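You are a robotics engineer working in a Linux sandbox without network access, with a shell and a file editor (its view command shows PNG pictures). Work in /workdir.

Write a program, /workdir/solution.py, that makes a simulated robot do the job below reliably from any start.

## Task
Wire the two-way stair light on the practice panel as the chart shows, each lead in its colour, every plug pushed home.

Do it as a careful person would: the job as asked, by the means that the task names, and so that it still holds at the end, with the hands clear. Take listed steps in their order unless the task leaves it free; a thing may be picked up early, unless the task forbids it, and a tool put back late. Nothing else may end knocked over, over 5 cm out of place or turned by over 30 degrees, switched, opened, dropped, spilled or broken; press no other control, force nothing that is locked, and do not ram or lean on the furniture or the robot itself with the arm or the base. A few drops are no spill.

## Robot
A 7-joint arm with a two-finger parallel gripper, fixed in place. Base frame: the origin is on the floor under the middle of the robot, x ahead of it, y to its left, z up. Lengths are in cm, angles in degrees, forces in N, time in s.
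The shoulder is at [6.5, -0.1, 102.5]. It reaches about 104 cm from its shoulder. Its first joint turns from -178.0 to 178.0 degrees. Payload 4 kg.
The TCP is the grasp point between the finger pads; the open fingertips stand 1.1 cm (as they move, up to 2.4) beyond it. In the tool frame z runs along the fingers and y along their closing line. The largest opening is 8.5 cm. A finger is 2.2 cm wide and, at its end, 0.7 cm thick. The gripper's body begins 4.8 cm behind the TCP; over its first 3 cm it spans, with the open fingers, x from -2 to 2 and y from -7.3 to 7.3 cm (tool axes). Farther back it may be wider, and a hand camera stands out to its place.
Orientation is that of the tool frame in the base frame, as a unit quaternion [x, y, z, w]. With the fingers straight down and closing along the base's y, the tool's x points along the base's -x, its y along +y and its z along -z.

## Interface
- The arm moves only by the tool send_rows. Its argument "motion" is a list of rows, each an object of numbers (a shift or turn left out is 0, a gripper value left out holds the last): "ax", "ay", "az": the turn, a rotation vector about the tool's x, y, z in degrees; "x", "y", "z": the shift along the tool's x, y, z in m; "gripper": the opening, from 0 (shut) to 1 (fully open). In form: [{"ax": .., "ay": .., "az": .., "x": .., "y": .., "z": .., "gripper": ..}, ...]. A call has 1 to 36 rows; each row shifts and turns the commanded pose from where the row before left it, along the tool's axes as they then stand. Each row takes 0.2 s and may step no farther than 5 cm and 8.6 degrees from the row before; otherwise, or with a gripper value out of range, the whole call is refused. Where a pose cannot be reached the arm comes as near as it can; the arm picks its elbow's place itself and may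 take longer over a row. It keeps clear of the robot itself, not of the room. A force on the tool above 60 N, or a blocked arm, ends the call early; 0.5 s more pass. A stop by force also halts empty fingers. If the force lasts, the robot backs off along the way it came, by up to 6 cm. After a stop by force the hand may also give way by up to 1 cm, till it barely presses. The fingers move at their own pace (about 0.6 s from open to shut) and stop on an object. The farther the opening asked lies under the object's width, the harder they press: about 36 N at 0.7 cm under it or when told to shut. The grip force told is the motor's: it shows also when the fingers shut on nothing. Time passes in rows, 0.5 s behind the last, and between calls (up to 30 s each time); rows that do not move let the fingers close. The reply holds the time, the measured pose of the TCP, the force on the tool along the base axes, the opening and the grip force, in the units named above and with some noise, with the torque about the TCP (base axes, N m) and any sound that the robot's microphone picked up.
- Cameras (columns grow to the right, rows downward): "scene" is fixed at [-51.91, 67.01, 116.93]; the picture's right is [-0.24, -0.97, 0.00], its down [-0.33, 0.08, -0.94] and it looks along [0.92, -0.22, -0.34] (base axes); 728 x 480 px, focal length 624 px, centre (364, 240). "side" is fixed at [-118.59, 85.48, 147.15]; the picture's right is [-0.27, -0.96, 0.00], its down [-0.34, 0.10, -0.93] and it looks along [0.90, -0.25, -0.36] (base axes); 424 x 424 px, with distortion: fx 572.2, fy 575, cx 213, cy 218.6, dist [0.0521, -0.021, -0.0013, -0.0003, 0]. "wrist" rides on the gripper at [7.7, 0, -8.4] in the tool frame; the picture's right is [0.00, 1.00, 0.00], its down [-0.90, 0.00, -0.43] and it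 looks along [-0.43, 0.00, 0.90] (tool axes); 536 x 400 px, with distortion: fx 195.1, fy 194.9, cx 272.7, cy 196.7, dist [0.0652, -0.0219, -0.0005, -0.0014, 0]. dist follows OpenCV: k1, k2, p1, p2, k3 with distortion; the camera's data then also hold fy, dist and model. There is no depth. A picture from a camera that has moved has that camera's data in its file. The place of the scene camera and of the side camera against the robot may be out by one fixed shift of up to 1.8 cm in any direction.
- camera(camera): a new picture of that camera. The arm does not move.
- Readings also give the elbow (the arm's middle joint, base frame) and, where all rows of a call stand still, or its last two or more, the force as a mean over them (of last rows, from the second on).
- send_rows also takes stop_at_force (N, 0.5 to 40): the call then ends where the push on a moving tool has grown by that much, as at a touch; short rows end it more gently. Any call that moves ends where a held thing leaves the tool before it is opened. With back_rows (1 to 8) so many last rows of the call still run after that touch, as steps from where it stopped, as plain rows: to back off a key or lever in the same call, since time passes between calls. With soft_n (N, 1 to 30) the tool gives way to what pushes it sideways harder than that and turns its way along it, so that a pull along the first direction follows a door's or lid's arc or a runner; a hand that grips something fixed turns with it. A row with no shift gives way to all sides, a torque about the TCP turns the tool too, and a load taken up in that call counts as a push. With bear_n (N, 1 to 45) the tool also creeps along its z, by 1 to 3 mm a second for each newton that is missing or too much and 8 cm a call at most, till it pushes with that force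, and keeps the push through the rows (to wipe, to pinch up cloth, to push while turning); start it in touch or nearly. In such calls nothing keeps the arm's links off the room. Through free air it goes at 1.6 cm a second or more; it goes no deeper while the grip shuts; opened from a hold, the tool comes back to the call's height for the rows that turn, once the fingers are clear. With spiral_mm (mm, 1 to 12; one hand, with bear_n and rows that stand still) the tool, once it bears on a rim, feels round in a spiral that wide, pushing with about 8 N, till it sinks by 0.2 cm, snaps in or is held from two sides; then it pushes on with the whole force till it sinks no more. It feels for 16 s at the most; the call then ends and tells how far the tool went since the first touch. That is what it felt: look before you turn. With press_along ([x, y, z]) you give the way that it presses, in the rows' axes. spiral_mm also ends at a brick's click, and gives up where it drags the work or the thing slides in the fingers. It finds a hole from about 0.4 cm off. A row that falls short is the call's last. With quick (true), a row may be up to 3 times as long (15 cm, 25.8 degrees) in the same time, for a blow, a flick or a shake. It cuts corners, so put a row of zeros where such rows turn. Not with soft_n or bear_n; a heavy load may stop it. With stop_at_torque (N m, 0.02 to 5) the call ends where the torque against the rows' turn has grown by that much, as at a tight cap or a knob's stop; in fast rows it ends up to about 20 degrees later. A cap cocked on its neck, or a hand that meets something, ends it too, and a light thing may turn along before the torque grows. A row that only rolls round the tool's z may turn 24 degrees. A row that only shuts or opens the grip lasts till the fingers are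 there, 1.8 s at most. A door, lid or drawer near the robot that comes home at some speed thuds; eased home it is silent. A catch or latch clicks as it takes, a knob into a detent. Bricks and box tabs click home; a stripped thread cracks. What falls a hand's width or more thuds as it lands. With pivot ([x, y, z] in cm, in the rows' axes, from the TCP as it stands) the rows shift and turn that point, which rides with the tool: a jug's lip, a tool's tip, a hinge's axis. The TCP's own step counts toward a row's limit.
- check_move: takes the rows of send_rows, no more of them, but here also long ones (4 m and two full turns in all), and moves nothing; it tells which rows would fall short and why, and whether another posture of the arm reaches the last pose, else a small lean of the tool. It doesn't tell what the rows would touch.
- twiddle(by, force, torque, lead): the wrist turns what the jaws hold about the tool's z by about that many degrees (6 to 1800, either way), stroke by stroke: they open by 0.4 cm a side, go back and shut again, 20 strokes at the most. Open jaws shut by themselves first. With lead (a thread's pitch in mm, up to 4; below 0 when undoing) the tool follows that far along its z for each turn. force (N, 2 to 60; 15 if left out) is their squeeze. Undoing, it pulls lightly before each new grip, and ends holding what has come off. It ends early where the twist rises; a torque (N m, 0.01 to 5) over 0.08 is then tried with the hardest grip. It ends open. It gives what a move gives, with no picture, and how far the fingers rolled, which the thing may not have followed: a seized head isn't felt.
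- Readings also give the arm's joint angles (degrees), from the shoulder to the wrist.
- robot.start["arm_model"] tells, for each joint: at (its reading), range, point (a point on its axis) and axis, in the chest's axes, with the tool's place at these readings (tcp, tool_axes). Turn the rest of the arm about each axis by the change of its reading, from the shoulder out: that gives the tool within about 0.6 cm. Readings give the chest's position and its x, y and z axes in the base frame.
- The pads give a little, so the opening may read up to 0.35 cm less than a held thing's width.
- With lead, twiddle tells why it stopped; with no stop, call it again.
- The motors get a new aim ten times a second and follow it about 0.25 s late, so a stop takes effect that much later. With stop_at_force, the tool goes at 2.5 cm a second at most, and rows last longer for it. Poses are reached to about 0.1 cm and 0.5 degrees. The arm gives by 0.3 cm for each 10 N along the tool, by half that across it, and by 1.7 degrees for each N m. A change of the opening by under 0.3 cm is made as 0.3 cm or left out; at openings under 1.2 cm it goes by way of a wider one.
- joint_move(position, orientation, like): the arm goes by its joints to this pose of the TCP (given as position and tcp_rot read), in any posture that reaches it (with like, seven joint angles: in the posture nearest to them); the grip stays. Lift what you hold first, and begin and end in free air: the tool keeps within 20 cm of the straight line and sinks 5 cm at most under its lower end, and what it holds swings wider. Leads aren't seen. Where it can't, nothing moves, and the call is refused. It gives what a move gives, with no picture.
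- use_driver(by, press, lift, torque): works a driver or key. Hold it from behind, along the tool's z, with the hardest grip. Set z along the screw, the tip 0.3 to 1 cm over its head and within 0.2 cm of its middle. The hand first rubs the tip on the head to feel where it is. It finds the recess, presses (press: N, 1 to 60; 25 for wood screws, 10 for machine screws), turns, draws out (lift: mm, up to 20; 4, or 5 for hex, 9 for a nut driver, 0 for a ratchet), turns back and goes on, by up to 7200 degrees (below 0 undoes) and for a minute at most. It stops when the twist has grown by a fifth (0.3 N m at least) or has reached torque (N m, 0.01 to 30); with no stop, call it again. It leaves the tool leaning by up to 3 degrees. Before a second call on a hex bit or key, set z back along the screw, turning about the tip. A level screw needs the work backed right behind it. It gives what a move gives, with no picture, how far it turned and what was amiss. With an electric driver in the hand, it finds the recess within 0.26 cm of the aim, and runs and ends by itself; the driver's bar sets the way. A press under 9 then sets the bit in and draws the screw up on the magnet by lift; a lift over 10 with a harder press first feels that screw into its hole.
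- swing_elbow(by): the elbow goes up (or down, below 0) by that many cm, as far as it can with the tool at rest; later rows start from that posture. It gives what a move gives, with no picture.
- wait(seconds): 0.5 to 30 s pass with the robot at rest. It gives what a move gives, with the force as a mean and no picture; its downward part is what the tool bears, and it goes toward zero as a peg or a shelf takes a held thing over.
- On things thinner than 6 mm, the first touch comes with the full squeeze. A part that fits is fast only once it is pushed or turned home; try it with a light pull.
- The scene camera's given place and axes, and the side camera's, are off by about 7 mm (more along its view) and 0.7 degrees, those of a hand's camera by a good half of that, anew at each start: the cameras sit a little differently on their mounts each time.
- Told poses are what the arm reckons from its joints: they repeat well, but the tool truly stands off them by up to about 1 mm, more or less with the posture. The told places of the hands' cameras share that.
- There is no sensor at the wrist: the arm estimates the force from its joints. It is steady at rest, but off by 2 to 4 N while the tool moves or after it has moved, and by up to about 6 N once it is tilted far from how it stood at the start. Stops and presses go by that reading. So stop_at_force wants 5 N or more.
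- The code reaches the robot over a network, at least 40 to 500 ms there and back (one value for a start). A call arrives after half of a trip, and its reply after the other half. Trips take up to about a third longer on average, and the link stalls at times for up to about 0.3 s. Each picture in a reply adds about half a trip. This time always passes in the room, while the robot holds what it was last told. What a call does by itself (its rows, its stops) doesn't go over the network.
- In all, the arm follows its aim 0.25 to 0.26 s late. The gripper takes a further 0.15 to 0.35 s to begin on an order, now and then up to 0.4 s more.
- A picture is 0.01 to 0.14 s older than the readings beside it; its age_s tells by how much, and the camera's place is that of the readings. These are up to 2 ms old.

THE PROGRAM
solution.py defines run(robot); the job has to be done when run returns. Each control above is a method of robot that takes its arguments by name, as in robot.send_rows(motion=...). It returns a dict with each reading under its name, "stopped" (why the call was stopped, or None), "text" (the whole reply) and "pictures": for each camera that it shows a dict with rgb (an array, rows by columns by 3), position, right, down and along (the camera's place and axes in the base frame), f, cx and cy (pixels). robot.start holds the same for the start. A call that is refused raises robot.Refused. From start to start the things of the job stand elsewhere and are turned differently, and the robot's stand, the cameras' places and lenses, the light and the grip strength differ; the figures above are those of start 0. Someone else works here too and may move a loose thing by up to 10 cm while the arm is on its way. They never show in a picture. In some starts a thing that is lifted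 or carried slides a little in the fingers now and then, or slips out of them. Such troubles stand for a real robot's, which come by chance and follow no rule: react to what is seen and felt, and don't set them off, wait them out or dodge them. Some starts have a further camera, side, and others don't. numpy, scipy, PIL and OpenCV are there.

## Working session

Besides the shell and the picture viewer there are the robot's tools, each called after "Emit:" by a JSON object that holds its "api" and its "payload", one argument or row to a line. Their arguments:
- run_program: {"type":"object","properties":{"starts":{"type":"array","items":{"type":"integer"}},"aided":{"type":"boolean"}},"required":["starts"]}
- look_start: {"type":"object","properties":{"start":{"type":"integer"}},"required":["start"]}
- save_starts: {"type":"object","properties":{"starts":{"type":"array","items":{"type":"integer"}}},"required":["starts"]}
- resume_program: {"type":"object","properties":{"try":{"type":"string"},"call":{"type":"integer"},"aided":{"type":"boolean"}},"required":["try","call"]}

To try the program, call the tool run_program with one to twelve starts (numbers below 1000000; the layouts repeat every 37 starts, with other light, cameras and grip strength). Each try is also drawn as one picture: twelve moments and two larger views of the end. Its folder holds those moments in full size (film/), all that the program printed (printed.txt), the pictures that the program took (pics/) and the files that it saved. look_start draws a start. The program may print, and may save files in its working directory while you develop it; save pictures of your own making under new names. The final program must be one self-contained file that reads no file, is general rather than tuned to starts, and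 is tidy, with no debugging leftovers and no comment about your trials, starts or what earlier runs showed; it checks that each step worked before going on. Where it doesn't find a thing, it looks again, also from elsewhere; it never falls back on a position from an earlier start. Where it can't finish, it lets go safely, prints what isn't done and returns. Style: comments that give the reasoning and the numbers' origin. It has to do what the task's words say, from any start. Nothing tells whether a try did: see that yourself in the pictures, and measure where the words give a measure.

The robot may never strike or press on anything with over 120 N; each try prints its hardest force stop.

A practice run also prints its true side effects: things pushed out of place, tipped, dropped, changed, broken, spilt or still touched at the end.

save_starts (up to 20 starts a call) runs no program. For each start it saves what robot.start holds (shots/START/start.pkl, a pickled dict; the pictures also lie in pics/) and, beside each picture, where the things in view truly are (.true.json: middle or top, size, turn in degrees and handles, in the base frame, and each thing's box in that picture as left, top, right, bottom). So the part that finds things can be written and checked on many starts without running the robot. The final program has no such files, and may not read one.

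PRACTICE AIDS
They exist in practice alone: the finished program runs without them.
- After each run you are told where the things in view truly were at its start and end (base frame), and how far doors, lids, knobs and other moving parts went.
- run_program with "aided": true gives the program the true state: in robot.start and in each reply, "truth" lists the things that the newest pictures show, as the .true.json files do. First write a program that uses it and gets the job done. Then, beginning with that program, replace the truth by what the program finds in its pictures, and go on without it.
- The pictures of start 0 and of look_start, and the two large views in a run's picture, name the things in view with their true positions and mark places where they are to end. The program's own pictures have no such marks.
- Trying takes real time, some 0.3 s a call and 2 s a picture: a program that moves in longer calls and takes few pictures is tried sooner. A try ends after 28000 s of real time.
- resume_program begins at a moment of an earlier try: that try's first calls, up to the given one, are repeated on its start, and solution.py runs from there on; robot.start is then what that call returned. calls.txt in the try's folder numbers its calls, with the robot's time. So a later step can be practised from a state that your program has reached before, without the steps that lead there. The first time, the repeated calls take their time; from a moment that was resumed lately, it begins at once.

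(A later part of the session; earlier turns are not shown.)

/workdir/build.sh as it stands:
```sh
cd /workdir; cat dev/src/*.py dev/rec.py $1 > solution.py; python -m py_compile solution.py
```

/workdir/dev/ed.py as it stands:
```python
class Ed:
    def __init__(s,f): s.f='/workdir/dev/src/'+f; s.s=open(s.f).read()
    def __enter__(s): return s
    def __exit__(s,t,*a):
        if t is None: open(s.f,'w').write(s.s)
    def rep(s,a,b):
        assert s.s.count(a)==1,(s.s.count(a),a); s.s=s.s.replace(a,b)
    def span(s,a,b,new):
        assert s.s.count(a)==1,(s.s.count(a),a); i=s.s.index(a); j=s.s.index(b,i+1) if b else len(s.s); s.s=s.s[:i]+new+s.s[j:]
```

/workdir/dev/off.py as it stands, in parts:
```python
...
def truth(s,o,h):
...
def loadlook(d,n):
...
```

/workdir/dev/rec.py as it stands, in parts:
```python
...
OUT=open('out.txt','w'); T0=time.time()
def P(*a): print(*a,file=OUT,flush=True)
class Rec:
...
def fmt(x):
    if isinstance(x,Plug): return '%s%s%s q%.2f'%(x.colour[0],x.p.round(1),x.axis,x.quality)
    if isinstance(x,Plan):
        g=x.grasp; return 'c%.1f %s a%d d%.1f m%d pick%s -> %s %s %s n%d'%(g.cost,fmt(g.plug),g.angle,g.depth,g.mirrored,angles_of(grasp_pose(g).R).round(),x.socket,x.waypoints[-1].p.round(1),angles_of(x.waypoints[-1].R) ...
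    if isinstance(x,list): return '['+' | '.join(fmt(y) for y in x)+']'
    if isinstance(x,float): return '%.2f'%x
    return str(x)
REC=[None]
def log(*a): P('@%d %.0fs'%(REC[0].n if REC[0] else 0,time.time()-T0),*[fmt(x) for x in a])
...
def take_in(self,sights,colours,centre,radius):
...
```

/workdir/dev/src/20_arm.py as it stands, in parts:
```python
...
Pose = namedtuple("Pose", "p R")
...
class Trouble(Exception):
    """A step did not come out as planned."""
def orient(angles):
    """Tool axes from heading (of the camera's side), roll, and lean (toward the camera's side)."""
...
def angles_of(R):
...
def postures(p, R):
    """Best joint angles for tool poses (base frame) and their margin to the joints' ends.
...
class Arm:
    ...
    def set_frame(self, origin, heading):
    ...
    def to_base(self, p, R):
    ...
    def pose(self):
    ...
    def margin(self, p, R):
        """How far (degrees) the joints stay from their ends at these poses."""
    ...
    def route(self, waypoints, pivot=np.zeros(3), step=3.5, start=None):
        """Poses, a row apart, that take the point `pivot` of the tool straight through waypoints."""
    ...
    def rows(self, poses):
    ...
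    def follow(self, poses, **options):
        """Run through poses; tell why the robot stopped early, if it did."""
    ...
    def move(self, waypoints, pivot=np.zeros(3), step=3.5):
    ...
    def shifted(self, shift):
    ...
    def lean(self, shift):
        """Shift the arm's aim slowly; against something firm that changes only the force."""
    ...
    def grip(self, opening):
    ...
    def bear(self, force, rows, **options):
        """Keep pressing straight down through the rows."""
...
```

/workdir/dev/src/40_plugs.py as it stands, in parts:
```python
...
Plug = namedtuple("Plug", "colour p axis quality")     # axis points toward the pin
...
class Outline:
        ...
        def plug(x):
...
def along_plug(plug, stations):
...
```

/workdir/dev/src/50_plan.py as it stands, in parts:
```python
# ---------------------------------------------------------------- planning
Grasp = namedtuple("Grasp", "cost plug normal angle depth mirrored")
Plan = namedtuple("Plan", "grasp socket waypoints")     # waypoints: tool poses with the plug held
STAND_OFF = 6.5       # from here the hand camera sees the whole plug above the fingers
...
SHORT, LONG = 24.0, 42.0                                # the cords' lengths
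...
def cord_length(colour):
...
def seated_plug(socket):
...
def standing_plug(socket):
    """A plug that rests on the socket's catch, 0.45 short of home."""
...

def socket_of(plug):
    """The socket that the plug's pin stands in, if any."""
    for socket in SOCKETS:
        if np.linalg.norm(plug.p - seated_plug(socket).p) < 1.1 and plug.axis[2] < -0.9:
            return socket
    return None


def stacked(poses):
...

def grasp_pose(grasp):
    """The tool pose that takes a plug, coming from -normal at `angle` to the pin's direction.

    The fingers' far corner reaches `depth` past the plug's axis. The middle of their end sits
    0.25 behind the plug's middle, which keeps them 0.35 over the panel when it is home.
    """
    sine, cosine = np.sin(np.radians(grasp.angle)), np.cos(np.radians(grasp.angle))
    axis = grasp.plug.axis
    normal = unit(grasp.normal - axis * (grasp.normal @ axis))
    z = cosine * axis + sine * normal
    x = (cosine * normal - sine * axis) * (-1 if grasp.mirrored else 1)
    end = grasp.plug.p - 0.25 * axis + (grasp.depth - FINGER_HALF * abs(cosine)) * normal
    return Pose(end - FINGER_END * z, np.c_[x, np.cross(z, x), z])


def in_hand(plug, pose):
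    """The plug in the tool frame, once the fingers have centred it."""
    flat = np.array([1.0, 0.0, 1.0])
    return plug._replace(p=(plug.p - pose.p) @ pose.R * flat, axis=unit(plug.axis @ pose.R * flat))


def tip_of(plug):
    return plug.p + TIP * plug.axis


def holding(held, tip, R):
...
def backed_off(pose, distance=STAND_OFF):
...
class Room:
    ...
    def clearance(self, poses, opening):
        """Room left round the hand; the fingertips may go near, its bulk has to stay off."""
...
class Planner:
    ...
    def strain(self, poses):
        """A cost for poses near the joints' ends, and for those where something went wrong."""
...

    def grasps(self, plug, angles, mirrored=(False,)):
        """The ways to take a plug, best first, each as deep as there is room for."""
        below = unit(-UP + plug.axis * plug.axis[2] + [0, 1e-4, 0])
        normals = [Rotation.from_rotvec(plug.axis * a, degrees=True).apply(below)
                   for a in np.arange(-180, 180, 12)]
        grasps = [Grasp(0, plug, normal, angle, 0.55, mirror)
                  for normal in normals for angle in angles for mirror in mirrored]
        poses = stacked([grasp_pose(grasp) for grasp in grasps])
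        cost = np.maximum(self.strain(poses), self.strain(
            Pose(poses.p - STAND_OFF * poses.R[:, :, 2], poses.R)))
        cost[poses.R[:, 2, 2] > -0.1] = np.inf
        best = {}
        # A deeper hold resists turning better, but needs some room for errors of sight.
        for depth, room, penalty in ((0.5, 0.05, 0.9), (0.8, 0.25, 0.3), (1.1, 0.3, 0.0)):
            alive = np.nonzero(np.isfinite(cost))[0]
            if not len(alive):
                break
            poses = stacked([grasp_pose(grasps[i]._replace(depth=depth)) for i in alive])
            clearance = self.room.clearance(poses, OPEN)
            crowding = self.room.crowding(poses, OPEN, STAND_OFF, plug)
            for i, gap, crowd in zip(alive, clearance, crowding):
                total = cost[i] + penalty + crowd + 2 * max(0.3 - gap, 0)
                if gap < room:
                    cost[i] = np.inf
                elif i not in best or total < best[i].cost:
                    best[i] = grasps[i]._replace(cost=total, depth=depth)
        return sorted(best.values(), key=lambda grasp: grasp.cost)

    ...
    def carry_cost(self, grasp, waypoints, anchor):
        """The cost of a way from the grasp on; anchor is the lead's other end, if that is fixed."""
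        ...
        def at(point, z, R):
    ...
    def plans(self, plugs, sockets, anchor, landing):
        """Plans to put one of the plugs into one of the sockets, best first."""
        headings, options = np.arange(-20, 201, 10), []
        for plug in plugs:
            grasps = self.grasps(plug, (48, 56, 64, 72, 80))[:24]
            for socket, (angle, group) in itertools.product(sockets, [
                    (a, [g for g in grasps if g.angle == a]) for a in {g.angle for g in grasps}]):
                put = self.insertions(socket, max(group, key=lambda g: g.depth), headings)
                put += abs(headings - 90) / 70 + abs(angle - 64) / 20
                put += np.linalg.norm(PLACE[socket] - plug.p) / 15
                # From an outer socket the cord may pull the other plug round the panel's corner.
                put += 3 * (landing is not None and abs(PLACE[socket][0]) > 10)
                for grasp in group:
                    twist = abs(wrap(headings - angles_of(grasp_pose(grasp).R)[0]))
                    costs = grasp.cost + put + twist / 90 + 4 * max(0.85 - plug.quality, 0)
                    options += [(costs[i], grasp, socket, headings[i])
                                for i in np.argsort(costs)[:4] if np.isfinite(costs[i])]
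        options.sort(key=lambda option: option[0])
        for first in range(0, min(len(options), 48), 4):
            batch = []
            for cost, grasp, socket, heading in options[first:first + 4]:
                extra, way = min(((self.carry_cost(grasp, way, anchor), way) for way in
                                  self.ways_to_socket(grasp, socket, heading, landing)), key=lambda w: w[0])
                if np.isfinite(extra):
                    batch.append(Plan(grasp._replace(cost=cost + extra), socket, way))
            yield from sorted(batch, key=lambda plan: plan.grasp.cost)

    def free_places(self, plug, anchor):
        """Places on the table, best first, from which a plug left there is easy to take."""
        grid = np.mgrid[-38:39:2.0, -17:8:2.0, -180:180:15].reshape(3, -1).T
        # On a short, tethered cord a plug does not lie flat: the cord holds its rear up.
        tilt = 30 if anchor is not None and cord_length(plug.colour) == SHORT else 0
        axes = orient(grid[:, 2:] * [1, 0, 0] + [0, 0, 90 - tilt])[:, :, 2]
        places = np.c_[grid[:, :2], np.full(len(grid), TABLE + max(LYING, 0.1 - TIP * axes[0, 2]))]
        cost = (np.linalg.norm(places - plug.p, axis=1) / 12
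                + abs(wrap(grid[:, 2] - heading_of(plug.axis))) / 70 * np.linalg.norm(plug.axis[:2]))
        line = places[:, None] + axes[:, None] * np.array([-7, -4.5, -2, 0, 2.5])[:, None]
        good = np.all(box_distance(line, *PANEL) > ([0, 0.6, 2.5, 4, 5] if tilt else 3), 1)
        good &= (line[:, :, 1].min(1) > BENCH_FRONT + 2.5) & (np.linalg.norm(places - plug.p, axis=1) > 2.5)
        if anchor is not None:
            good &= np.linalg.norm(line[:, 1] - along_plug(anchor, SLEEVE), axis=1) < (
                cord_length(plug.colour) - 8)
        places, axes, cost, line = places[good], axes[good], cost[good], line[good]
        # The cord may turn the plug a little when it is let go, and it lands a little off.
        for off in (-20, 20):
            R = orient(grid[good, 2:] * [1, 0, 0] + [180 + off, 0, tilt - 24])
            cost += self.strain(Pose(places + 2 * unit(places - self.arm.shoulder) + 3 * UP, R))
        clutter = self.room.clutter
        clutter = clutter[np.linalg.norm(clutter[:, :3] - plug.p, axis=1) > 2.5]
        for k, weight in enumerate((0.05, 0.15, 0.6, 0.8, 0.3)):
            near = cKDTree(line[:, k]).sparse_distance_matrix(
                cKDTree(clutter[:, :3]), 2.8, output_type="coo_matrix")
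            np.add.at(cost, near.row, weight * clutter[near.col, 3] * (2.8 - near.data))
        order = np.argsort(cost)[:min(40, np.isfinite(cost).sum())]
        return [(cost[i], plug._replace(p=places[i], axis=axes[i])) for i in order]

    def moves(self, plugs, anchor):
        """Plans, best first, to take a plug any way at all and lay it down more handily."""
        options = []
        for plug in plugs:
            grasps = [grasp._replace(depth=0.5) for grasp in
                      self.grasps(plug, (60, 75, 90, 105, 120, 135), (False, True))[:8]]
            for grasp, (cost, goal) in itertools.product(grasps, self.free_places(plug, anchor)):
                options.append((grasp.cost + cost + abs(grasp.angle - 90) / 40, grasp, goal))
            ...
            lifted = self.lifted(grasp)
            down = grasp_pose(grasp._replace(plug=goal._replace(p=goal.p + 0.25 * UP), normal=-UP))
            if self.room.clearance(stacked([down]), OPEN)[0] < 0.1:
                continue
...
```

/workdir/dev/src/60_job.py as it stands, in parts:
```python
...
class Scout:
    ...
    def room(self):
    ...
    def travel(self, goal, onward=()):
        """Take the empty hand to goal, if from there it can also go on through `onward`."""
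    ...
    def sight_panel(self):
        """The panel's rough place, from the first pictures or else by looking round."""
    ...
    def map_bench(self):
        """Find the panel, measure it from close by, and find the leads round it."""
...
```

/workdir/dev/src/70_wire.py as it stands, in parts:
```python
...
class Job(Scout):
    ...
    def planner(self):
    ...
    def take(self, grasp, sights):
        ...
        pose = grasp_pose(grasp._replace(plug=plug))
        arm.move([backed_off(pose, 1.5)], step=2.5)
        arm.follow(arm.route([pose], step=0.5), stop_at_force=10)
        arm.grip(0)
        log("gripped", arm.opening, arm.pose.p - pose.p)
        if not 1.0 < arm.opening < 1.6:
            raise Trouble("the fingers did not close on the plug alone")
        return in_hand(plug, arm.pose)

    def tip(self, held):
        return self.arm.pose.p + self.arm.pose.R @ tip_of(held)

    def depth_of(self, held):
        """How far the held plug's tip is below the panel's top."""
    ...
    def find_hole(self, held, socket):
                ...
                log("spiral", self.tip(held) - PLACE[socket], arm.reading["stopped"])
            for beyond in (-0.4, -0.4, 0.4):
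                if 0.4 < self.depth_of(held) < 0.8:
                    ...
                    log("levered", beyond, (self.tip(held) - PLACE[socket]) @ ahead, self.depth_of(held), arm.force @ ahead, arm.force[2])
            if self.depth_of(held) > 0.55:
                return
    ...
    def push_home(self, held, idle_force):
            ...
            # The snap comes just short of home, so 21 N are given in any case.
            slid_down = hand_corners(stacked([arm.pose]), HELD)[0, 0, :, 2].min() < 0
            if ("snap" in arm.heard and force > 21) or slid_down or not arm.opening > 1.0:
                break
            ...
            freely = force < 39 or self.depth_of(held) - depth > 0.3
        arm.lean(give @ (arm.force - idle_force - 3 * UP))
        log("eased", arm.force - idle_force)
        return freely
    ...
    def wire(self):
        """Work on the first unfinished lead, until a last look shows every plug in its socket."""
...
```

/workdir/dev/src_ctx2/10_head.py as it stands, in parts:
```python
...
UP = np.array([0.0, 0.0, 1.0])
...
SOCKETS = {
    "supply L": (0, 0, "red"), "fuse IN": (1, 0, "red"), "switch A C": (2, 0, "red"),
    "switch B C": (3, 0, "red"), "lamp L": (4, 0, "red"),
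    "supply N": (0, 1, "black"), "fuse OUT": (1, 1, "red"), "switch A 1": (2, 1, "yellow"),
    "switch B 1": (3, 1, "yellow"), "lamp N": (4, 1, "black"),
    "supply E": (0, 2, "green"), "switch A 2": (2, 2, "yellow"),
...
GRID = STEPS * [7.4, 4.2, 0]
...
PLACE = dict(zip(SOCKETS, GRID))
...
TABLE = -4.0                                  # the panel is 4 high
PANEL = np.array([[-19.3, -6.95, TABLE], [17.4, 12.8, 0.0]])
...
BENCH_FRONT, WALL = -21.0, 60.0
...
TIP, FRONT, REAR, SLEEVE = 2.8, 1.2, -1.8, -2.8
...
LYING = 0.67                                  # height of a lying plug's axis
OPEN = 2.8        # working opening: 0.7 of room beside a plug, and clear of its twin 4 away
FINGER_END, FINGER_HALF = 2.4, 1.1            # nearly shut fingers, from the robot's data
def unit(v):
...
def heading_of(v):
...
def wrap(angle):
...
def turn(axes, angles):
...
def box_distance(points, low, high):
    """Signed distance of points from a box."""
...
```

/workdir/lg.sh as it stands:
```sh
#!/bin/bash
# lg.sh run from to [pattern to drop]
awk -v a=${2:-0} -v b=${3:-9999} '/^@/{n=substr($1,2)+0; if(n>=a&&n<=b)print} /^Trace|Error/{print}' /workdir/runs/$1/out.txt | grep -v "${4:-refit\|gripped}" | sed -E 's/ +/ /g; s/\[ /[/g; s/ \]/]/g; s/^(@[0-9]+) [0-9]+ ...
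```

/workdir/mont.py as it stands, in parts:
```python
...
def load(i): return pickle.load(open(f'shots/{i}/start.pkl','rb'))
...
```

```bash
cd /workdir/dev; python - <<'E'
from ed import Ed
with Ed('50_plan.py') as e:
    e.rep('Grasp = namedtuple("Grasp", "cost plug normal angle depth mirrored")','Grasp = namedtuple("Grasp", "cost plug normal angle depth mirrored skew")')
    e.span('def grasp_pose(grasp):','def in_hand(','''def grasp_pose(grasp):
    """The tool pose that takes a plug, coming from -normal at `angle` to the pin's direction.

    The fingers' far corner reaches `depth` past the plug's axis. The middle of their end sits
    0.25 behind the plug's middle, which keeps them 0.4 over the panel when it is home; 0.75 for
    a plug in a socket, which may stand higher than it seems. With a skew, the closing fingers
    swing the plug round by so much.
    """
    sine, cosine = np.sin(np.radians(grasp.angle)), np.cos(np.radians(grasp.angle))
    axis = grasp.plug.axis
    normal = unit(grasp.normal - axis * (grasp.normal @ axis))
    middle = grasp.plug.p - (0.75 if socket_of(grasp.plug) else 0.25) * axis
    axis = axis * np.cos(np.radians(grasp.skew)) + np.cross(normal, axis) * np.sin(np.radians(grasp.skew))
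    z = cosine * axis + sine * normal
    x = (cosine * normal - sine * axis) * (-1 if grasp.mirrored else 1)
    end = middle + (grasp.depth - FINGER_HALF * abs(cosine)) * normal
    return Pose(end - FINGER_END * z, np.c_[x, np.cross(z, x), z])


def opening_for(skew):
    """A plug that lies askew between the fingers takes 1 cm more room at 30 degrees."""
    return OPEN + abs(skew) / 30


''')
    e.rep('''def socket_of(plug):
    """The socket that the plug's pin stands in, if any."""
    for socket in SOCKETS:
        if np.linalg.norm(plug.p - seated_plug(socket).p) < 1.1 and plug.axis[2] < -0.9:
            return socket
    return None
''','''def socket_of(plug):
    """The socket that the plug's pin stands in, if any."""
    gaps = np.linalg.norm(plug.p - GRID - (FRONT + 0.4) * UP, axis=1)
    return list(SOCKETS)[gaps.argmin()] if gaps.min() < 1.3 and plug.axis[2] < -0.9 else None
''')
    e.rep('def grasps(self, plug, angles, mirrored=(False,)):','def grasps(self, plug, angles, mirrored=(False,), skew=0):')
    e.rep('Grasp(0, plug, normal, angle, 0.55, mirror)','Grasp(0, plug, normal, angle, 0.55, mirror, skew)')
    e.rep('''            clearance = self.room.clearance(poses, OPEN)
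            crowding = self.room.crowding(poses, OPEN, STAND_OFF, plug)
''','''            clearance = self.room.clearance(poses, opening_for(skew))
            crowding = self.room.crowding(poses, opening_for(skew), STAND_OFF, plug)
''')
    e.rep('''        for plug in plugs:
            grasps = [grasp._replace(depth=0.5) for grasp in
                      self.grasps(plug, (60, 75, 90, 105, 120, 135), (False, True))[:8]]
            for grasp, (cost, goal) in itertools.product(grasps, self.free_places(plug, anchor)):
                options.append((grasp.cost + cost + abs(grasp.angle - 90) / 40, grasp, goal))
''','''        for plug in plugs:
            # Far out the hand has to lean outward, whichever way the plug lies: hence the skews.
            grasps = [grasp._replace(depth=0.5) for skew in (0, -20, 20, -35, 35) for grasp in
                      self.grasps(plug, (60, 75, 90, 105, 120, 135), (False, True), skew)[:6]]
            for grasp, (cost, goal) in itertools.product(grasps, self.free_places(plug, anchor)):
                cost += grasp.cost + abs(grasp.angle - 90) / 40 + abs(grasp.skew) / 6
                options.append((cost, grasp, goal))
''')
    e.rep('''            down = grasp_pose(grasp._replace(plug=goal._replace(p=goal.p + 0.25 * UP), normal=-UP))
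''','''            goal = goal._replace(p=goal.p + 0.25 * UP)
            down = grasp_pose(grasp._replace(plug=goal, normal=-UP, skew=0))
''')
    e.rep('''                    twist = abs(wrap(headings - angles_of(grasp_pose(grasp).R)[0]))
                    costs = grasp.cost + put + twist / 90 + 4 * max(0.85 - plug.quality, 0)
''','''                    twist = wrap(headings - angles_of(grasp_pose(grasp).R)[0])
                    # A plug that is put in anew is turned, or its cord would fall as before.
                    costs = abs(twist - 70) / 15 if socket_of(plug) else abs(twist) / 90
                    costs += grasp.cost + put + 4 * max(0.85 - plug.quality, 0)
''')
    e.rep("(48, 56, 64, 72, 80))[:24]","(48, 56, 64, 72, 80))[:60 if socket_of(plug) else 24]")
with Ed('70_wire.py') as e:
    e.rep('''        arm.move([backed_off(pose, 1.5)], step=2.5)
''','''        if grasp.skew:
            arm.grip(opening_for(grasp.skew))
        arm.move([backed_off(pose, 1.5)], step=2.5)
''')
    e.span('            for beyond in (-0.4, -0.4, 0.4):','            if self.depth_of(held) > 0.55','''            off = (self.tip(held) - PLACE[socket]) @ ahead
            if 0.4 < self.depth_of(held) < 0.8 and off > 0.25:
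                back = arm.route([arm.shifted(-(off + 0.4) * ahead)], step=0.1)
                arm.bear(10, arm.rows(back) + [{}] * 3)
                log("levered", (self.tip(held) - PLACE[socket]) @ ahead, self.depth_of(held))
''')
    e.rep("> 0.55:\n                return","> 0.45:\n                return")
    e.rep(".min() < 0\n",".min() < 0.12\n")
    e.rep('''        arm.lean(give @ (arm.force - idle_force - 3 * UP))
''','''        for _ in range(2):
            if (arm.force - idle_force)[2] > 7:
                arm.lean(give @ (arm.force - idle_force - 3 * UP))
''')
E
sed -i 's/g.angle,g.depth,g.mirrored,angles_of/g.angle,g.depth,g.mirrored+abs(g.skew),angles_of/' rec.py
cat > t9.py <<'E'
from off import *
import itertools
exec(open('rec.py').read().split('def fmt')[1].split('REC=')[0].join(['def fmt','']))
job,vs,L=loadlook('013_start8',183); 
plugs=job.take_in(vs,['red'],L['centre'],26); t=time.time()
for p in itertools.islice(job.planner.moves(plugs,None),4): print(fmt(p))
print(time.time()-t)
for run,n,s,land in (('013_start4',218,'switch B C',-12),('013_start13',243,'fuse OUT',None),('013_start16',583,'lamp N',None),('013_start16',673,'supply E',None),('013_start16',152,'switch B C',None),('013_start4',938,'switch B 2',None)):
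    job,vs,L=loadlook(run,n); job.take_in(vs,[],L['centre'],26)
    if s in job.seated: job.seated.remove(s)
    t=time.time()
    for p in itertools.islice(job.planner.plans([standing_plug(s)],[s],None,land),2): print(run,fmt(p))
    print(time.time()-t)
E
python t9.py
```

```text
1.0084304809570312
013_start4 c2.3 r[7.4 4.2 1.6][-0. -0. -1.] q1.00 a64 d1.1 m0 pick[42.  0. 64.] -> switch B C [7.9 2.8 5.3] [110.   0.  64.] n7
013_start4 c2.5 r[7.4 4.2 1.6][-0. -0. -1.] q1.00 a56 d1.1 m0 pick[42.  0. 56.] -> switch B C [7.9 2.8 5.6] [110.   0.  56.] n7
0.7123785018920898
013_start13 c1.8 r[-7.4  0.   1.6][-0. -0. -1.] q1.00 a64 d1.1 m0 pick[54.  0. 64.] -> fuse OUT [-6.4 -1.2  5.3] [130.   0.  64.] n5
013_start13 c1.9 r[-7.4  0.   1.6][-0. -0. -1.] q1.00 a64 d1.1 m0 pick[66.  0. 64.] -> fuse OUT [-6.4 -1.2  5.3] [130.   0.  64.] n5
0.8697271347045898
013_start16 c1.7 b[14.8  0.   1.6][-0. -0. -1.] q1.00 a64 d1.1 m0 pick[90.  0. 64.] -> lamp N [16.2 -0.5  5.3] [160.   0.  64.] n3
013_start16 c2.1 b[14.8  0.   1.6][-0. -0. -1.] q1.00 a72 d1.1 m0 pick[90.  0. 72.] -> lamp N [16.2 -0.5  5. ] [160.   0.  72.] n3
1.4563689231872559
013_start16 c2.4 g[-14.8  -4.2   1.6][-0. -0. -1.] q1.00 a48 d1.1 m0 pick[-6.  0. 48.] -> supply E [-15.5  -5.4   5.9] [60.  0. 48.] n3
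013_start16 c2.7 g[-14.8  -4.2   1.6][-0. -0. -1.] q1.00 a56 d1.1 m0 pick[-6.  0. 56.] -> supply E [-15.6  -5.5   5.6] [60.  0. 56.] n3
1.1623892784118652
013_start16 c1.3 r[7.4 4.2 1.6][-0. -0. -1.] q1.00 a64 d0.8 m0 pick[30.  0. 64.] -> switch B C [7.7 2.4 5.3] [100.   0.  64.] n5
013_start16 c1.5 r[7.4 4.2 1.6][-0. -0. -1.] q1.00 a64 d1.1 m0 pick[42.  0. 64.] -> switch B C [7.9 2.8 5.3] [110.   0.  64.] n5
0.9952530860900879
013_start4 c3.0 y[ 7.4 -4.2  1.6][-0. -0. -1.] q1.00 a64 d1.1 m0 pick[30.  0. 64.] -> switch B 2 [ 7.9 -5.6  5.3] [110.   0.  64.] n5
013_start4 c3.9 y[ 7.4 -4.2  1.6][-0. -0. -1.] q1.00 a64 d1.1 m0 pick[42.  0. 64.] -> switch B 2 [ 7.9 -5.6  5.3] [110.   0.  64.] n5
0.9037909507751465
```

```bash
cd /workdir/dev; cat > t9.py <<'E'
from off import *
import itertools
job,vs,L=loadlook('013_start8',183); 
plugs=job.take_in(vs,['red'],L['centre'],26); pl=job.planner
for p in plugs:
  print(len(pl.free_places(p,None)),[ (round(c,1),g.p,g.axis) for c,g in pl.free_places(p,None)[:2]])
  for sk in (20,35,-20,-35):
    for m,a in itertools.product((False,True),(120,135)):
        g=Grasp(0,p,-UP,a,0.5,m,sk); po=stacked([grasp_pose(g)]); b=stacked([backed_off(grasp_pose(g))])
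        if job.arm.margin(*po)>-9: print(sk,m,a,angles_of(po.R[0]).round(),job.arm.margin(*po),job.arm.margin(*b),job.room.clearance(po,opening_for(sk)),len(pl.grasps(p,(a,),(m,),sk)), postures(*job.arm.to_base(*po))[0].round())
E
python t9.py
```

```text
40 [(np.float64(1.7), array([34.  , -1.  , -3.33]), array([ 0.97,  0.26, -0.  ])), (np.float64(1.8), array([36.  , -3.  , -3.33]), array([ 0.97,  0.26, -0.  ]))]
35 False 120 [91. -0. 30.] [0.75] [17.47] [0.17] 0 [[ -4.  85.   0.  11. -25.  66.  56.]]
35 False 135 [91. -0. 45.] [30.57] [41.54] [0.17] 1 [[ -8.  76.   0.  41. -52.  47.  86.]]
35 True 120 [-89.   0. -30.] [0.75] [17.47] [0.17] 0 [[  -4.   85.    0.   11.  -25.   66. -124.]]
35 True 135 [-89.   0. -45.] [30.57] [41.54] [0.17] 1 [[ -8.  76.   0.  41. -52.  47. -94.]]
40 [(np.float64(1.4), array([34.  , -1.  , -3.33]), array([ 0.97,  0.26, -0.  ])), (np.float64(1.4), array([36.  ,  1.  , -3.33]), array([ 0.87,  0.5 , -0.  ]))]
20 False 120 [106.  -0.  30.] [4.68] [13.58] [0.17] 1 [[ -6.  83.   0.  15. -29.  72.  73.]]
20 False 135 [106.  -0.  45.] [22.97] [30.18] [0.17] 1 [[-11.  79.   0.  33. -50.  62.  94.]]
20 True 120 [-74.   0. -30.] [4.68] [13.58] [0.17] 1 [[  -6.   83.    0.   15.  -29.   72. -107.]]
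20 True 135 [-74.   0. -45.] [22.97] [30.18] [0.17] 1 [[-11.  79.   0.  33. -50.  62. -86.]]
35 False 120 [91. -0. 30.] [29.74] [37.2] [0.17] 1 [[ -4.  72.   0.  40. -29.  51.  65.]]
35 False 135 [91. -0. 45.] [46.05] [54.61] [0.17] 1 [[ -8.  70.   0.  56. -60.  41.  97.]]
35 True 120 [-89.   0. -30.] [29.74] [37.2] [0.17] 1 [[  -4.   72.    0.   40.  -29.   51. -115.]]
35 True 135 [-89.   0. -45.] [46.05] [54.61] [0.17] 1 [[ -8.  70.   0.  56. -60.  41. -83.]]
```

```bash
cd /workdir/dev; python - <<'E'
from ed import Ed
with Ed('50_plan.py') as e:
    e.span('    def free_places(self, plug, anchor):',None,'''    def free_places(self, plug, anchor, tilt):
        """Places and headings on the table from which a plug is easy to take, with their costs."""
        grid = np.mgrid[-38:39:2.0, -17:8:2.0, -180:180:15].reshape(3, -1).T
        headings = grid[:, 2:]
        axes = orient(headings * [1, 0, 0] + [0, 0, 90 - tilt])[:, :, 2]
        places = np.c_[grid[:, :2], np.full(len(grid), TABLE + max(LYING, 0.1 - TIP * axes[0, 2]))]
        line = places[:, None] + axes[:, None] * np.array([-7, -4.5, -2, 0, 2.5])[:, None]
        way = np.linalg.norm(places - plug.p, axis=1)
        good = np.all(box_distance(line, *PANEL) > ([0, 0.6, 2.5, 4, 5] if tilt else 3), 1)
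        good &= (line[:, :, 1].min(1) > BENCH_FRONT + 2.5) & (way > 2.5)
        if anchor is not None:
            span = np.linalg.norm(line[:, 1] - along_plug(anchor, SLEEVE), axis=1)
            good &= span < cord_length(plug.colour) - 8
        places, headings, line = places[good], headings[good], line[good]
        turning = abs(wrap(headings[:, 0] - heading_of(plug.axis))) * np.linalg.norm(plug.axis[:2])
        cost = way[good] / 12 + turning / 70
        # The cord may turn the plug a little when it is let go, and it lands a little off.
        for off in (-20, 20):
            R = orient(headings * [1, 0, 0] + [180 + off, 0, tilt - 24])
            cost += self.strain(Pose(places + 2 * unit(places - self.arm.shoulder) + 3 * UP, R))
        clutter = self.room.clutter
        clutter = clutter[np.linalg.norm(clutter[:, :3] - plug.p, axis=1) > 2.5]
        for k, weight in enumerate((0.05, 0.15, 0.6, 0.8, 0.3)):
            near = cKDTree(line[:, k]).sparse_distance_matrix(
                cKDTree(clutter[:, :3]), 2.8, output_type="coo_matrix")
            np.add.at(cost, near.row, weight * clutter[near.col, 3] * (2.8 - near.data))
        best = np.argsort(cost)[:1000]
        return places[best], headings[best], cost[best]

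    def moves(self, plugs, anchor):
        """Plans, best first, to take a plug any way at all and lay it down more handily."""
        options = []
        for plug in plugs:
            # On a short, tethered cord a plug does not lie flat: the cord holds its rear up.
            tilt = 30 if anchor is not None and cord_length(plug.colour) == SHORT else 0
            places, headings, costs = self.free_places(plug, anchor, tilt)
            spins = turn("Z", headings)
            laid = plug._replace(p=0.25 * UP, axis=orient([0, 0, 90 - tilt])[:, 2])
            # Far out the hand has to lean outward, whichever way the plug lies: hence the skews.
            grasps = [grasp._replace(depth=0.5) for skew in (0, -20, 20, -35, 35) for grasp in
                      self.grasps(plug, (60, 75, 90, 105, 120, 135), (False, True), skew)[:6]]
            for grasp in grasps:
                p, R = grasp_pose(grasp._replace(plug=laid, normal=-UP, skew=0))
                ends = Pose(places + spins @ p, spins @ R)
                total = (costs + self.strain(ends) + grasp.cost
                         + abs(grasp.angle - 90) / 40 + abs(grasp.skew) / 6)
                options += [(total[i], grasp, Pose(ends.p[i], ends.R[i]))
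                            for i in np.argsort(total)[:20] if np.isfinite(total[i])]
        options.sort(key=lambda option: option[0])
        for cost, grasp, down in options[:200]:
            if self.room.clearance(stacked([down]), OPEN)[0] < 0.1:
                continue
            lifted = self.lifted(grasp)
            for rise in (4.0, 9.0):
                over = Pose(down.p + rise * UP, down.R)
                up = Pose(np.r_[lifted.p[:2], max(lifted.p[2], over.p[2])], lifted.R)
                if np.isfinite(self.carry_cost(grasp, [lifted, up, over, down], anchor)):
                    yield Plan(grasp._replace(cost=cost), None, [lifted, up, over, down])
                    break


''')
E
cat > t9.py <<'E'
from off import *
import itertools
exec(open('rec.py').read().split('def fmt')[1].split('REC=')[0].join(['def fmt','']))
job,vs,L=loadlook('013_start8',183); 
plugs=job.take_in(vs,['red'],L['centre'],26); t=time.time()
for p in itertools.islice(job.planner.moves(plugs,None),6): print(fmt(p))
print(time.time()-t)
E
python t9.py
cat > reach.py <<'E'
from off import *
import itertools
from multiprocessing import Pool
def work(s):
    st=pickle.load(open(f'/workdir/shots/{s}/start.pkl','rb'))
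    class Rb: pass
    rb=Rb(); rb.start=st; job=Job(rb); b=job.sight_panel()
    o=b.origin.copy(); o[2]=78; job.arm.set_frame(o,b.heading)
    T=[Plug(c,p,a,.9) for c,p,a in truth(s,o,b.heading)]
    out=[]; used=set(); rng=np.random.default_rng(s)
    for i,p in enumerate(T):
        if i in used: continue
        js=[j for j,q in enumerate(T) if j!=i and j not in used and q.colour==p.colour and np.linalg.norm(q.p-p.p)<5 and q.axis@p.axis>.9]
        pair=[p]+[T[j] for j in js[:1]]; used|={i,*js[:1]}
        for k in range(2):
            sh=np.zeros(3) if k==0 else 7*unit((p.p-job.arm.shoulder)*[1,1,0])
            pp=[q._replace(p=q.p+sh) for q in pair]
            if min(box_distance(q.p,*PANEL) for q in pp)<3: continue
            socks=[n for n in SOCKETS if SOCKETS[n][2]==p.colour][:2]
            pl=job.planner
            if next(pl.plans(pp,socks,None,-12 if cord_length(p.colour)==SHORT else None),None): continue
            m=next(pl.moves(pp,None),None)
            if m is None or m.grasp.skew: out.append((k,p.colour,p.p.round()[:2].tolist(),round(heading_of(p.axis)),'none' if m is None else 'skew%d'%m.grasp.skew))
    return s,len(T),out
if __name__=='__main__':
    with Pool(2) as p:
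        for r in p.imap(work,range(27)):
            if r[2] or r[1]!=14: print(r)
E
time python reach.py
```

```text
c11.1 r[35.5  3.9 -3.3][ 0.59 -0.81  0.  ] q0.88 a135 d0.5 m20 pick[106.  -0.  45.] -> None [ 28.7 -16.3  -1.1] [120.  -0.  45.] n4
c11.1 r[35.5  3.9 -3.3][ 0.59 -0.81  0.  ] q0.88 a135 d0.5 m21 pick[-74.   0. -45.] -> None [ 28.7 -16.3  -1.1] [-60.   0. -45.] n4
c11.1 r[35.5  3.9 -3.3][ 0.59 -0.81  0.  ] q0.88 a135 d0.5 m20 pick[106.  -0.  45.] -> None [ 29.  -16.   -1.1] [135.   0.  45.] n4
c11.1 r[35.5  3.9 -3.3][ 0.59 -0.81  0.  ] q0.88 a135 d0.5 m21 pick[-74.   0. -45.] -> None [ 29.  -16.   -1.1] [-45.   0. -45.] n4
c11.1 r[35.5  3.9 -3.3][ 0.59 -0.81  0.  ] q0.88 a135 d0.5 m20 pick[106.  -0.  45.] -> None [ 29.  -14.   -1.1] [135.   0.  45.] n4
c11.1 r[35.5  3.9 -3.3][ 0.59 -0.81  0.  ] q0.88 a135 d0.5 m21 pick[-74.   0. -45.] -> None [ 29.  -14.   -1.1] [-45.   0. -45.] n4
1.0905234813690186
(0, 10, [(1, 'red', [-49.0, -0.0], -123, 'skew-20')])
(1, 10, [])
(2, 10, [])
(3, 10, [])
(4, 10, [])
(5, 10, [])
(6, 10, [])
(7, 10, [(1, 'red', [-46.0, 6.0], -126, 'skew-20')])
(8, 10, [(0, 'red', [36.0, 3.0], -55, 'skew20'), (1, 'red', [36.0, 3.0], -55, 'skew35')])
(9, 10, [])
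(10, 10, [])
(11, 10, [])
(12, 10, [])
(13, 10, [])
(14, 10, [])
(15, 10, [(1, 'red', [-50.0, 9.0], -117, 'skew-20')])
(16, 10, [])
(17, 10, [])
(18, 10, [])
(19, 10, [])
(20, 10, [(1, 'red', [33.0, -1.0], -71, 'skew20')])
(21, 10, [])
(22, 10, [])
(23, 10, [])
(24, 10, [])
(25, 10, [])
(26, 10, [])
real	1m38.736s
user	3m11.218s
sys	0m3.019s
```

```bash
cd /workdir; W=230 ./lg.sh 013_start11 340 476 "pushed\|lowered\|spiral"; echo;  W=230 ./lg.sh 013_start4 795 900 "pushed\|lowered\|spiral"
```

```text
@348 found [switch B 1] [0 -7 -1] [y[-3.3 -8.8 -1.8][0.34 -0.55 -0.76] q0.92 | y[3.1 -11 -3.3][-0.83 0.55 0] q0.75 | y[3.7 -11.3 -1.7][0.29 -0.56 0.78] q0.68]
@348 gaps [2.35]
@348 plan c3.0 y[-3.3 -8.8 -1.8][0.34 -0.55 -0.76] q0.92 a64 d0.8 m0 pick[92 -22 29] -> switch B 1 [8.3 -1.6 4.8] [120 0 64] n5
@351 refit [0 -0.01 0] 0.07
@354 gripped 1.40 [0.06 -0.01 0.04]
@378 found [switch A 2 | switch B 2] [3.25 -10.52 -3.33] [y[3.4 -10.4 -3.3][-0.99 0.12 0] q0.76]
@378 plan c25.7 y[3.4 -10.4 -3.3][-0.99 0.12 0] q0.76 a90 d0.5 m1 pick[173 0 0] -> None [2.2 -15.1 -1.2] [165 0 -0] n4
@381 refit [0 0.02 0] 0.08
@384 gripped 0.00 [0 0 1.17]
@386 trouble the fingers did not close on the plug alone
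@399 found [switch A 2 | switch B 2] [3.69 -10.37 -0] [y[3.8 -9.5 -3.3][-0.97 0.24 0] q0.77 | y[3.1 -11.3 -3.3][-0.89 0.46 0] q0.83]
@399 plan c21.5 y[3.1 -11.3 -3.3][-0.89 0.46 0] q0.83 a48 d0.5 m0 pick[-27 0 -42] -> switch A 2 [-1.5 -5.5 5.4] [40 0 48] n7
@403 refit [-0.01 -0.01 0] 0.11
@406 gripped 0.00 [0.51 -0.32 1.14]
@408 trouble the fingers did not close on the plug alone
@422 found [switch A 2 | switch B 2] [5.29 -12.52 -0] [y[3.6 -9.4 -3.3][-0.97 0.25 -0] q0.79 | y[3.1 -11.3 -3.3][-0.89 0.47 0] q0.85]
@422 plan c22.3 y[3.1 -11.3 -3.3][-0.89 0.47 0] q0.85 a72 d0.5 m0 pick[-28 0 -18] -> switch A 2 [-1.6 -5.6 4.5] [40 0 72] n7
@429 refit [-0.01 0 -0] 0.36
@432 gripped 0.00 [0.23 0 1.14]
@434 trouble the fingers did not close on the plug alone
@446 found [switch A 2 | switch B 2] [4.19 -11.74 -0] [y[3.8 -9.1 -3.3][-0.96 0.26 0] q0.84 | y[3.1 -11.2 -3.3][-0.89 0.46 0] q0.84]
@446 plan c24.4 y[3.1 -11.2 -3.3][-0.89 0.46 0] q0.84 a48 d0.5 m0 pick[-27 0 -42] -> switch A 2 [-1.5 -5.5 5.4] [40 0 48] n7
@449 refit [0 -0.01 0] 0.04
@452 gripped 1.27 [0.2 -0.08 0.28]
@475 found [switch B 2] [0 -7 -1] [y[-2.1 -9.3 -2][-0.11 -0.71 -0.69] q0.93]
@475 gaps [0]
@475 plan c2.6 y[-2.1 -9.3 -2][-0.11 -0.71 -0.69] q0.93 a64 d1.1 m0 pick[98 17 20] -> switch B 2 [8.4 -5.4 4.8] [130 0 64] n5

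@798 found [switch A 1] [5.92 -7 -1] [y[9.7 -9.2 -1.7][-0.04 -0.72 -0.69] q0.92 | y[11.1 -11.9 -3.3][-0.37 0.93 0] q0.73]
@798 gaps [0]
@798 plan c6.8 y[9.7 -9.2 -1.7][-0.04 -0.72 -0.69] q0.92 a64 d0.5 m0 pick[114 25 24] -> switch A 1 [1.1 -1.9 4.8] [120 0 64] n5
@805 refit [0.02 -0.02 -0.04] 0.35
@808 gripped 1.41 [0.02 0.04 0]
@828 found [switch A 2 | switch B 2] [11.23 -11.94 -3.33] [y[11.9 -12 -3.3][-0.89 0.45 0] q0.77 | y[10.9 -12.8 -3.3][-0.62 0.78 0] q0.94]
@828 plan c20.1 y[11.9 -12 -3.3][-0.89 0.45 0] q0.77 a48 d0.5 m0 pick[-27 0 -42] -> switch B 2 [5.9 -5.5 5.4] [40 0 48] n7
@831 refit [0 0.01 0] 0.22
@834 gripped 0.00 [0.53 -0.19 1.1]
@836 trouble the fingers did not close on the plug alone
@852 found [switch A 2 | switch B 2] [14.09 -13.06 -0] [y[11.9 -11.9 -3.3][-0.89 0.46 0] q0.77 | y[10.8 -12.7 -3.3][-0.67 0.74 0] q0.90 | y[0.3 2.9 9][0.09 -0.7 -0.7] q0.70]
@852 plan c29.0 y[11.9 -11.9 -3.3][-0.89 0.46 0] q0.77 a48 d0.5 m0 pick[-28 0 -42] -> switch B 2 [5.9 -5.5 5.4] [40 0 48] n7
@855 refit [0 0.01 0] 0.32
@858 gripped 0.00 [0.6 -0.18 1.07]
@860 trouble the fingers did not close on the plug alone
@875 found [switch A 2 | switch B 2] [14.11 -12.96 -0] [y[12 -11.8 -3.3][-0.87 0.49 0] q0.76 | y[10.8 -12.8 -3.3][-0.67 0.74 0] q0.91]
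@875 plan c30.1 y[12 -11.8 -3.3][-0.87 0.49 0] q0.76 a72 d0.5 m0 pick[-29 0 -18] -> switch B 2 [5.6 -5.3 4.5] [30 0 72] n7
@879 refit [0.02 0.01 -0] 0.59
@882 gripped 0.00 [0.35 -0.08 1.11]
@884 trouble the fingers did not close on the plug alone
@900 found [switch A 2 | switch B 2] [13.19 -12.38 -0] [y[12.1 -11.6 -3.3][-0.84 0.55 0] q0.83 | y[10.5 -13.1 -3.3][-0.7 0.71 0] q0.89]
@900 plan c25.9 y[12.1 -11.6 -3.3][-0.84 0.55 0] q0.83 a64 d0.5 m0 pick[-33 0 -26] -> switch B 2 [5.5 -5.3 4.8] [30 0 64] n7
```

```bash
cd /workdir/dev; python crops.py 9 013_start11:348:4,-11,-3.3 013_start11:378:4,-11,-3.3 013_start11:422:4,-11,-3.3 013_start4:718:11,-12,-3.3 013_start4:828:11,-12,-3.3; cd ..;  W=330 ./lg.sh 013_start11 300 345 "pushed\|lowered\|spiral\|refit" | tail -4; W=330 ./lg.sh 013_start4 740 790 "pushed\|lowered\|spiral\|refit" | tail -4
```

```text
@319 found [switch A 1 | switch B 1] [-11.61 -13.35 -3.34] [y[3.3 -10.5 -3.3][-0.74 0.68 -0] q0.77 | y[-12.7 -17.2 -3.3][0.96 -0.26 0] q0.84 | y[-11.5 -13.4 -3.3][0.96 -0.27 0] q0.81]
@319 plan c6.8 y[-11.5 -13.4 -3.3][0.96 -0.27 0] q0.81 a64 d0.5 m0 pick[164 0 -26] -> switch A 1 [1.6 -1.4 4.8] [140 0 64] n7
@327 gripped 1.27 [0.01 0.02 -0.03]
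@768 found [switch A 1 | switch B 1] [-14.31 -16.05 -3.33] [y[11.2 -11.9 -3.3][-0.38 0.92 -0] q0.76 | y[-14.2 -12 -3.3][1 0.01 0] q0.86 | y[-14.2 -16 -3.3][1 0.04 0] q0.85]
@768 plan c9.5 y[-14.2 -16 -3.3][1 0.04 0] q0.85 a72 d0.5 m0 pick[-178 0 -18] -> switch B 1 [8.5 -1.8 4.5] [120 0 72] n7
@774 gripped 1.32 [0.03 0.02 -0.04]
```

View /workdir/v/a.png

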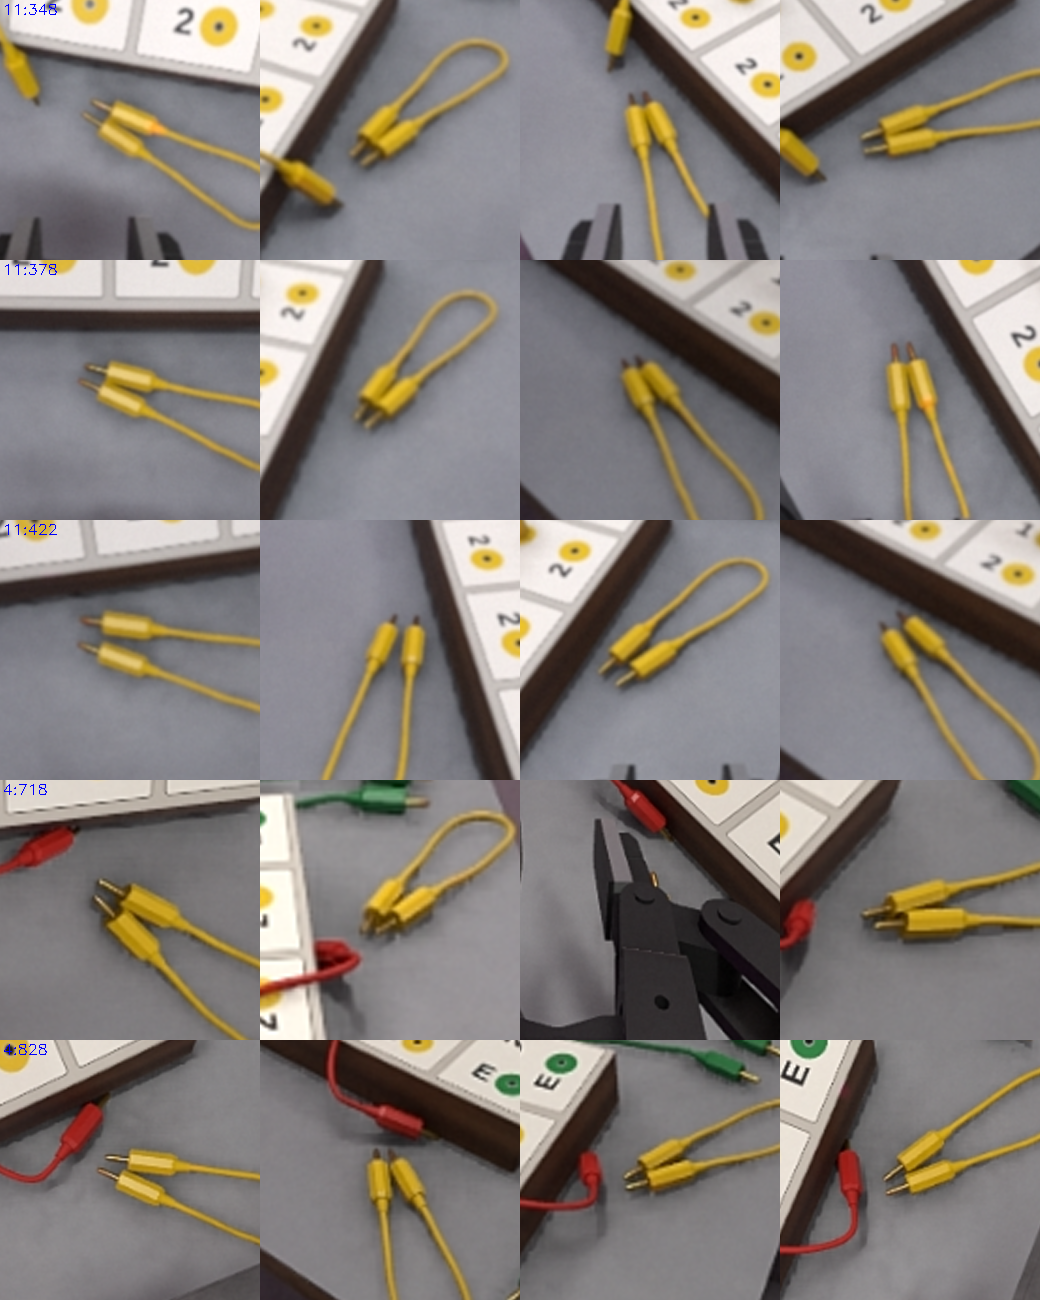

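```bash
cd /workdir; grep -n "#38[2-4] " runs/013_start11/out.txt | cut -c1-150;  grep -n "#83[2-4] " runs/013_start4/out.txt | cut -c1-150; cat > dev/resume.py <<'E'
def run(robot):
    REC[0]=rb=Rec(robot); job=Job(rb); arm=job.arm
    start=arm.pose
    arm.bear(8,[{"gripper": w/8.5} for w in np.linspace(OPEN,6.4,7)]+[{}]*3)
    print(arm.pose.p-start.p, arm.force, arm.opening, arm.reading['stopped'])
    arm.move([backed_off(start,1.5)]); arm.grip(OPEN); arm.move([backed_off(start,6)])
    cv2.imwrite('after.png',robot.camera(camera='wrist')['pictures']['wrist']['rgb'][...,::-1])
E
sh build.sh dev/resume.py
```

```text
474:  #382 send_ 2  t 781.8 p [36.24, 30.28, 78.0] F [0.0, -1.5, -1.2] w 2.83 q [27, 42, -27, 109, 30, 36, 56] 
475:  #383 send_ 3 {'stop_at_force': 10} t 783.2 p [36.3, 30.33, 77.66] F [-0.2, -1.3, 0.2] w 2.83 q [27, 42, -26, 109, 31, 36, 55] stopped in row 3: 
476:  #384 send_ 1  t 784.7 p [36.32, 30.31, 77.68] F [0.2, -1.6, -1.2] w 0.0 q [27, 42, -26, 109, 31, 36, 56] 
1052:  #832 send_ 2  t 2007.4 p [48.8, 13.56, 77.79] F [2.0, 1.4, -0.8] w 2.75 q [-14, 54, -11, 96, -36, 56, -39] 
1053:  #833 send_ 3 {'stop_at_force': 10} t 2009.0 p [48.76, 14.02, 77.44] F [2.4, 1.3, 0.2] w 2.75 q [-14, 54, -11, 96, -36, 55, -39] stopped in row 
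1054:  #834 send_ 1  t 2010.6 p [48.81, 14.01, 77.78] F [1.5, 1.5, 9.6] w 0.0 q [-14, 54, -11, 96, -36, 55, -39] 
```

Emit:
{"api": "resume_program", "payload": {
  "try": "013_start11",
  "call": 383
}}

```text
start 11: the program ran to its end; ended at 791 s after 5 calls; force stops 0; side effects: none; picture: runs/017_start11/film.png
truly, at the start (base frame, cm): red patch lead middle [22.5, 74.9, 74.3]; red patch plug middle [17.1, 67.9, 74.6], turned -24.0 degrees; red patch plug middle [20.8, 66.3, 74.6], turned -24.0 degrees; red patch lead middle [10.6, 69.8, 74.3]; red patch plug middle [1.9, 69.0, 74.6], turned -72.0 degrees; red patch plug middle [3.1, 65.2, 74.6], turned -72.0 degrees; red patch lead middle [73.8, 18.5, 74.3]; red patch plug middle [65.1, 19.4, 74.6], turned -82.0 degrees; red patch plug middle [65.6, 15.4, 74.6], turned -82.0 degrees; yellow patch lead middle [17.7, 44.9, 74.3]; yellow patch plug middle [19.9, 37.1, 74.6], turned 28.0 degrees; yellow patch plug middle [23.4, 39.1, 74.6], turned 28.0 degrees; yellow patch lead middle [39.0, 22.6, 74.3]; yellow patch plug middle [36.5, 30.6, 74.6], turned -148.0 degrees; yellow patch plug middle [33.1, 28.4, 74.6], turned -148.0 degrees; black patch lead middle [18.6, 58.4, 74.3]
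truly, at the end (base frame, cm): red patch lead middle [38.0, 52.2, 87.1]; red patch plug middle [33.5, 53.7, 79.2], turned -83.0 degrees; red patch plug middle [38.8, 48.5, 79.2], turned -54.0 degrees; red patch lead middle [34.5, 45.6, 80.7]; red patch plug middle [26.9, 37.5, 75.5], turned -71.0 degrees; red patch plug middle [35.8, 45.5, 79.2], turned -75.0 degrees; red patch lead middle [55.3, 38.2, 87.0]; red patch plug middle [50.2, 38.9, 80.2], turned -57.0 degrees; red patch plug middle [54.5, 32.8, 79.5], turned -14.0 degrees; yellow patch lead middle [43.4, 38.3, 86.5]; yellow patch plug middle [46.3, 35.1, 79.2], turned 4.0 degrees; yellow patch plug middle [41.0, 40.3, 79.2], turned 6.0 degrees; yellow patch lead middle [39.2, 23.1, 74.3]; yellow patch plug middle [36.0, 30.8, 74.6], turned -142.0 degrees; yellow patch plug middle [33.1, 28.4, 74.6], turned -148.0 degrees; black patch lead middle [19.3, 57.9, 74.3]
[ 0.19  0.17 -3.38] [ 1.5 -1.9  7.1] 6.47 None
```

```bash
cd /workdir/dev; python - <<'E'
from ed import Ed
with Ed('70_wire.py') as e:
    e.rep('''        arm.follow(arm.route([pose], step=0.5), stop_at_force=10)
        arm.grip(0)
''','''        arm.follow(arm.route([pose], step=0.5), stop_at_force=10)
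        if np.linalg.norm(arm.pose.p - pose.p) > 0.7 and plug.p[2] < TABLE + 1:
            self.roll_aside()
            raise Trouble("something lay under the fingers")
        arm.grip(0)
''')
    e.rep('''    def tip(self, held):
''','''    def roll_aside(self):
        """Open the fingers under light pressure: what one of them stands on rolls outward."""
        arm, start = self.arm, self.arm.pose
        widths = [width for width in np.arange(OPEN, 6.5, 0.6)
                  if self.room.clearance(stacked([start]), width)[0] > 0]
        arm.bear(8, [{"gripper": float(width) / 8.5} for width in widths] + [{}] * 3)
        log("rolled", arm.pose.p - start.p, arm.opening)
        arm.move([backed_off(start, 2)])

    def tip(self, held):
''')
E
cat > resume.py <<'E'
def run(robot):
    REC[0]=rb=Rec(robot); job=Job(rb); arm=job.arm
    job.map_bench()
    Y=job.loose['yellow']
    for k in range(2):
        a=max(Y,key=lambda p:p.p[0]*(1-2*k)); b=min([p for p in Y if p is not a],key=lambda p:np.linalg.norm(p.p-a.p))
        mid=a._replace(p=(a.p+b.p)/2); g=Grasp(0,mid,-UP,80,0.4,False,0); pose=grasp_pose(g)
        if not job.travel(backed_off(pose)): continue
        arm.grip(7); arm.move([backed_off(pose,-0.2)]); arm.grip(2.3); log('squeezed',arm.opening); arm.grip(4); arm.move([backed_off(pose)]); arm.grip(OPEN)
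    job.leads=job.leads[3:5]
    job.inspect=lambda:None
    try: job.wire()
    except Exception: P(traceback.format_exc()); print('CRASH')
E
sh ../build.sh dev/resume.py
```

```text
(no output)
```

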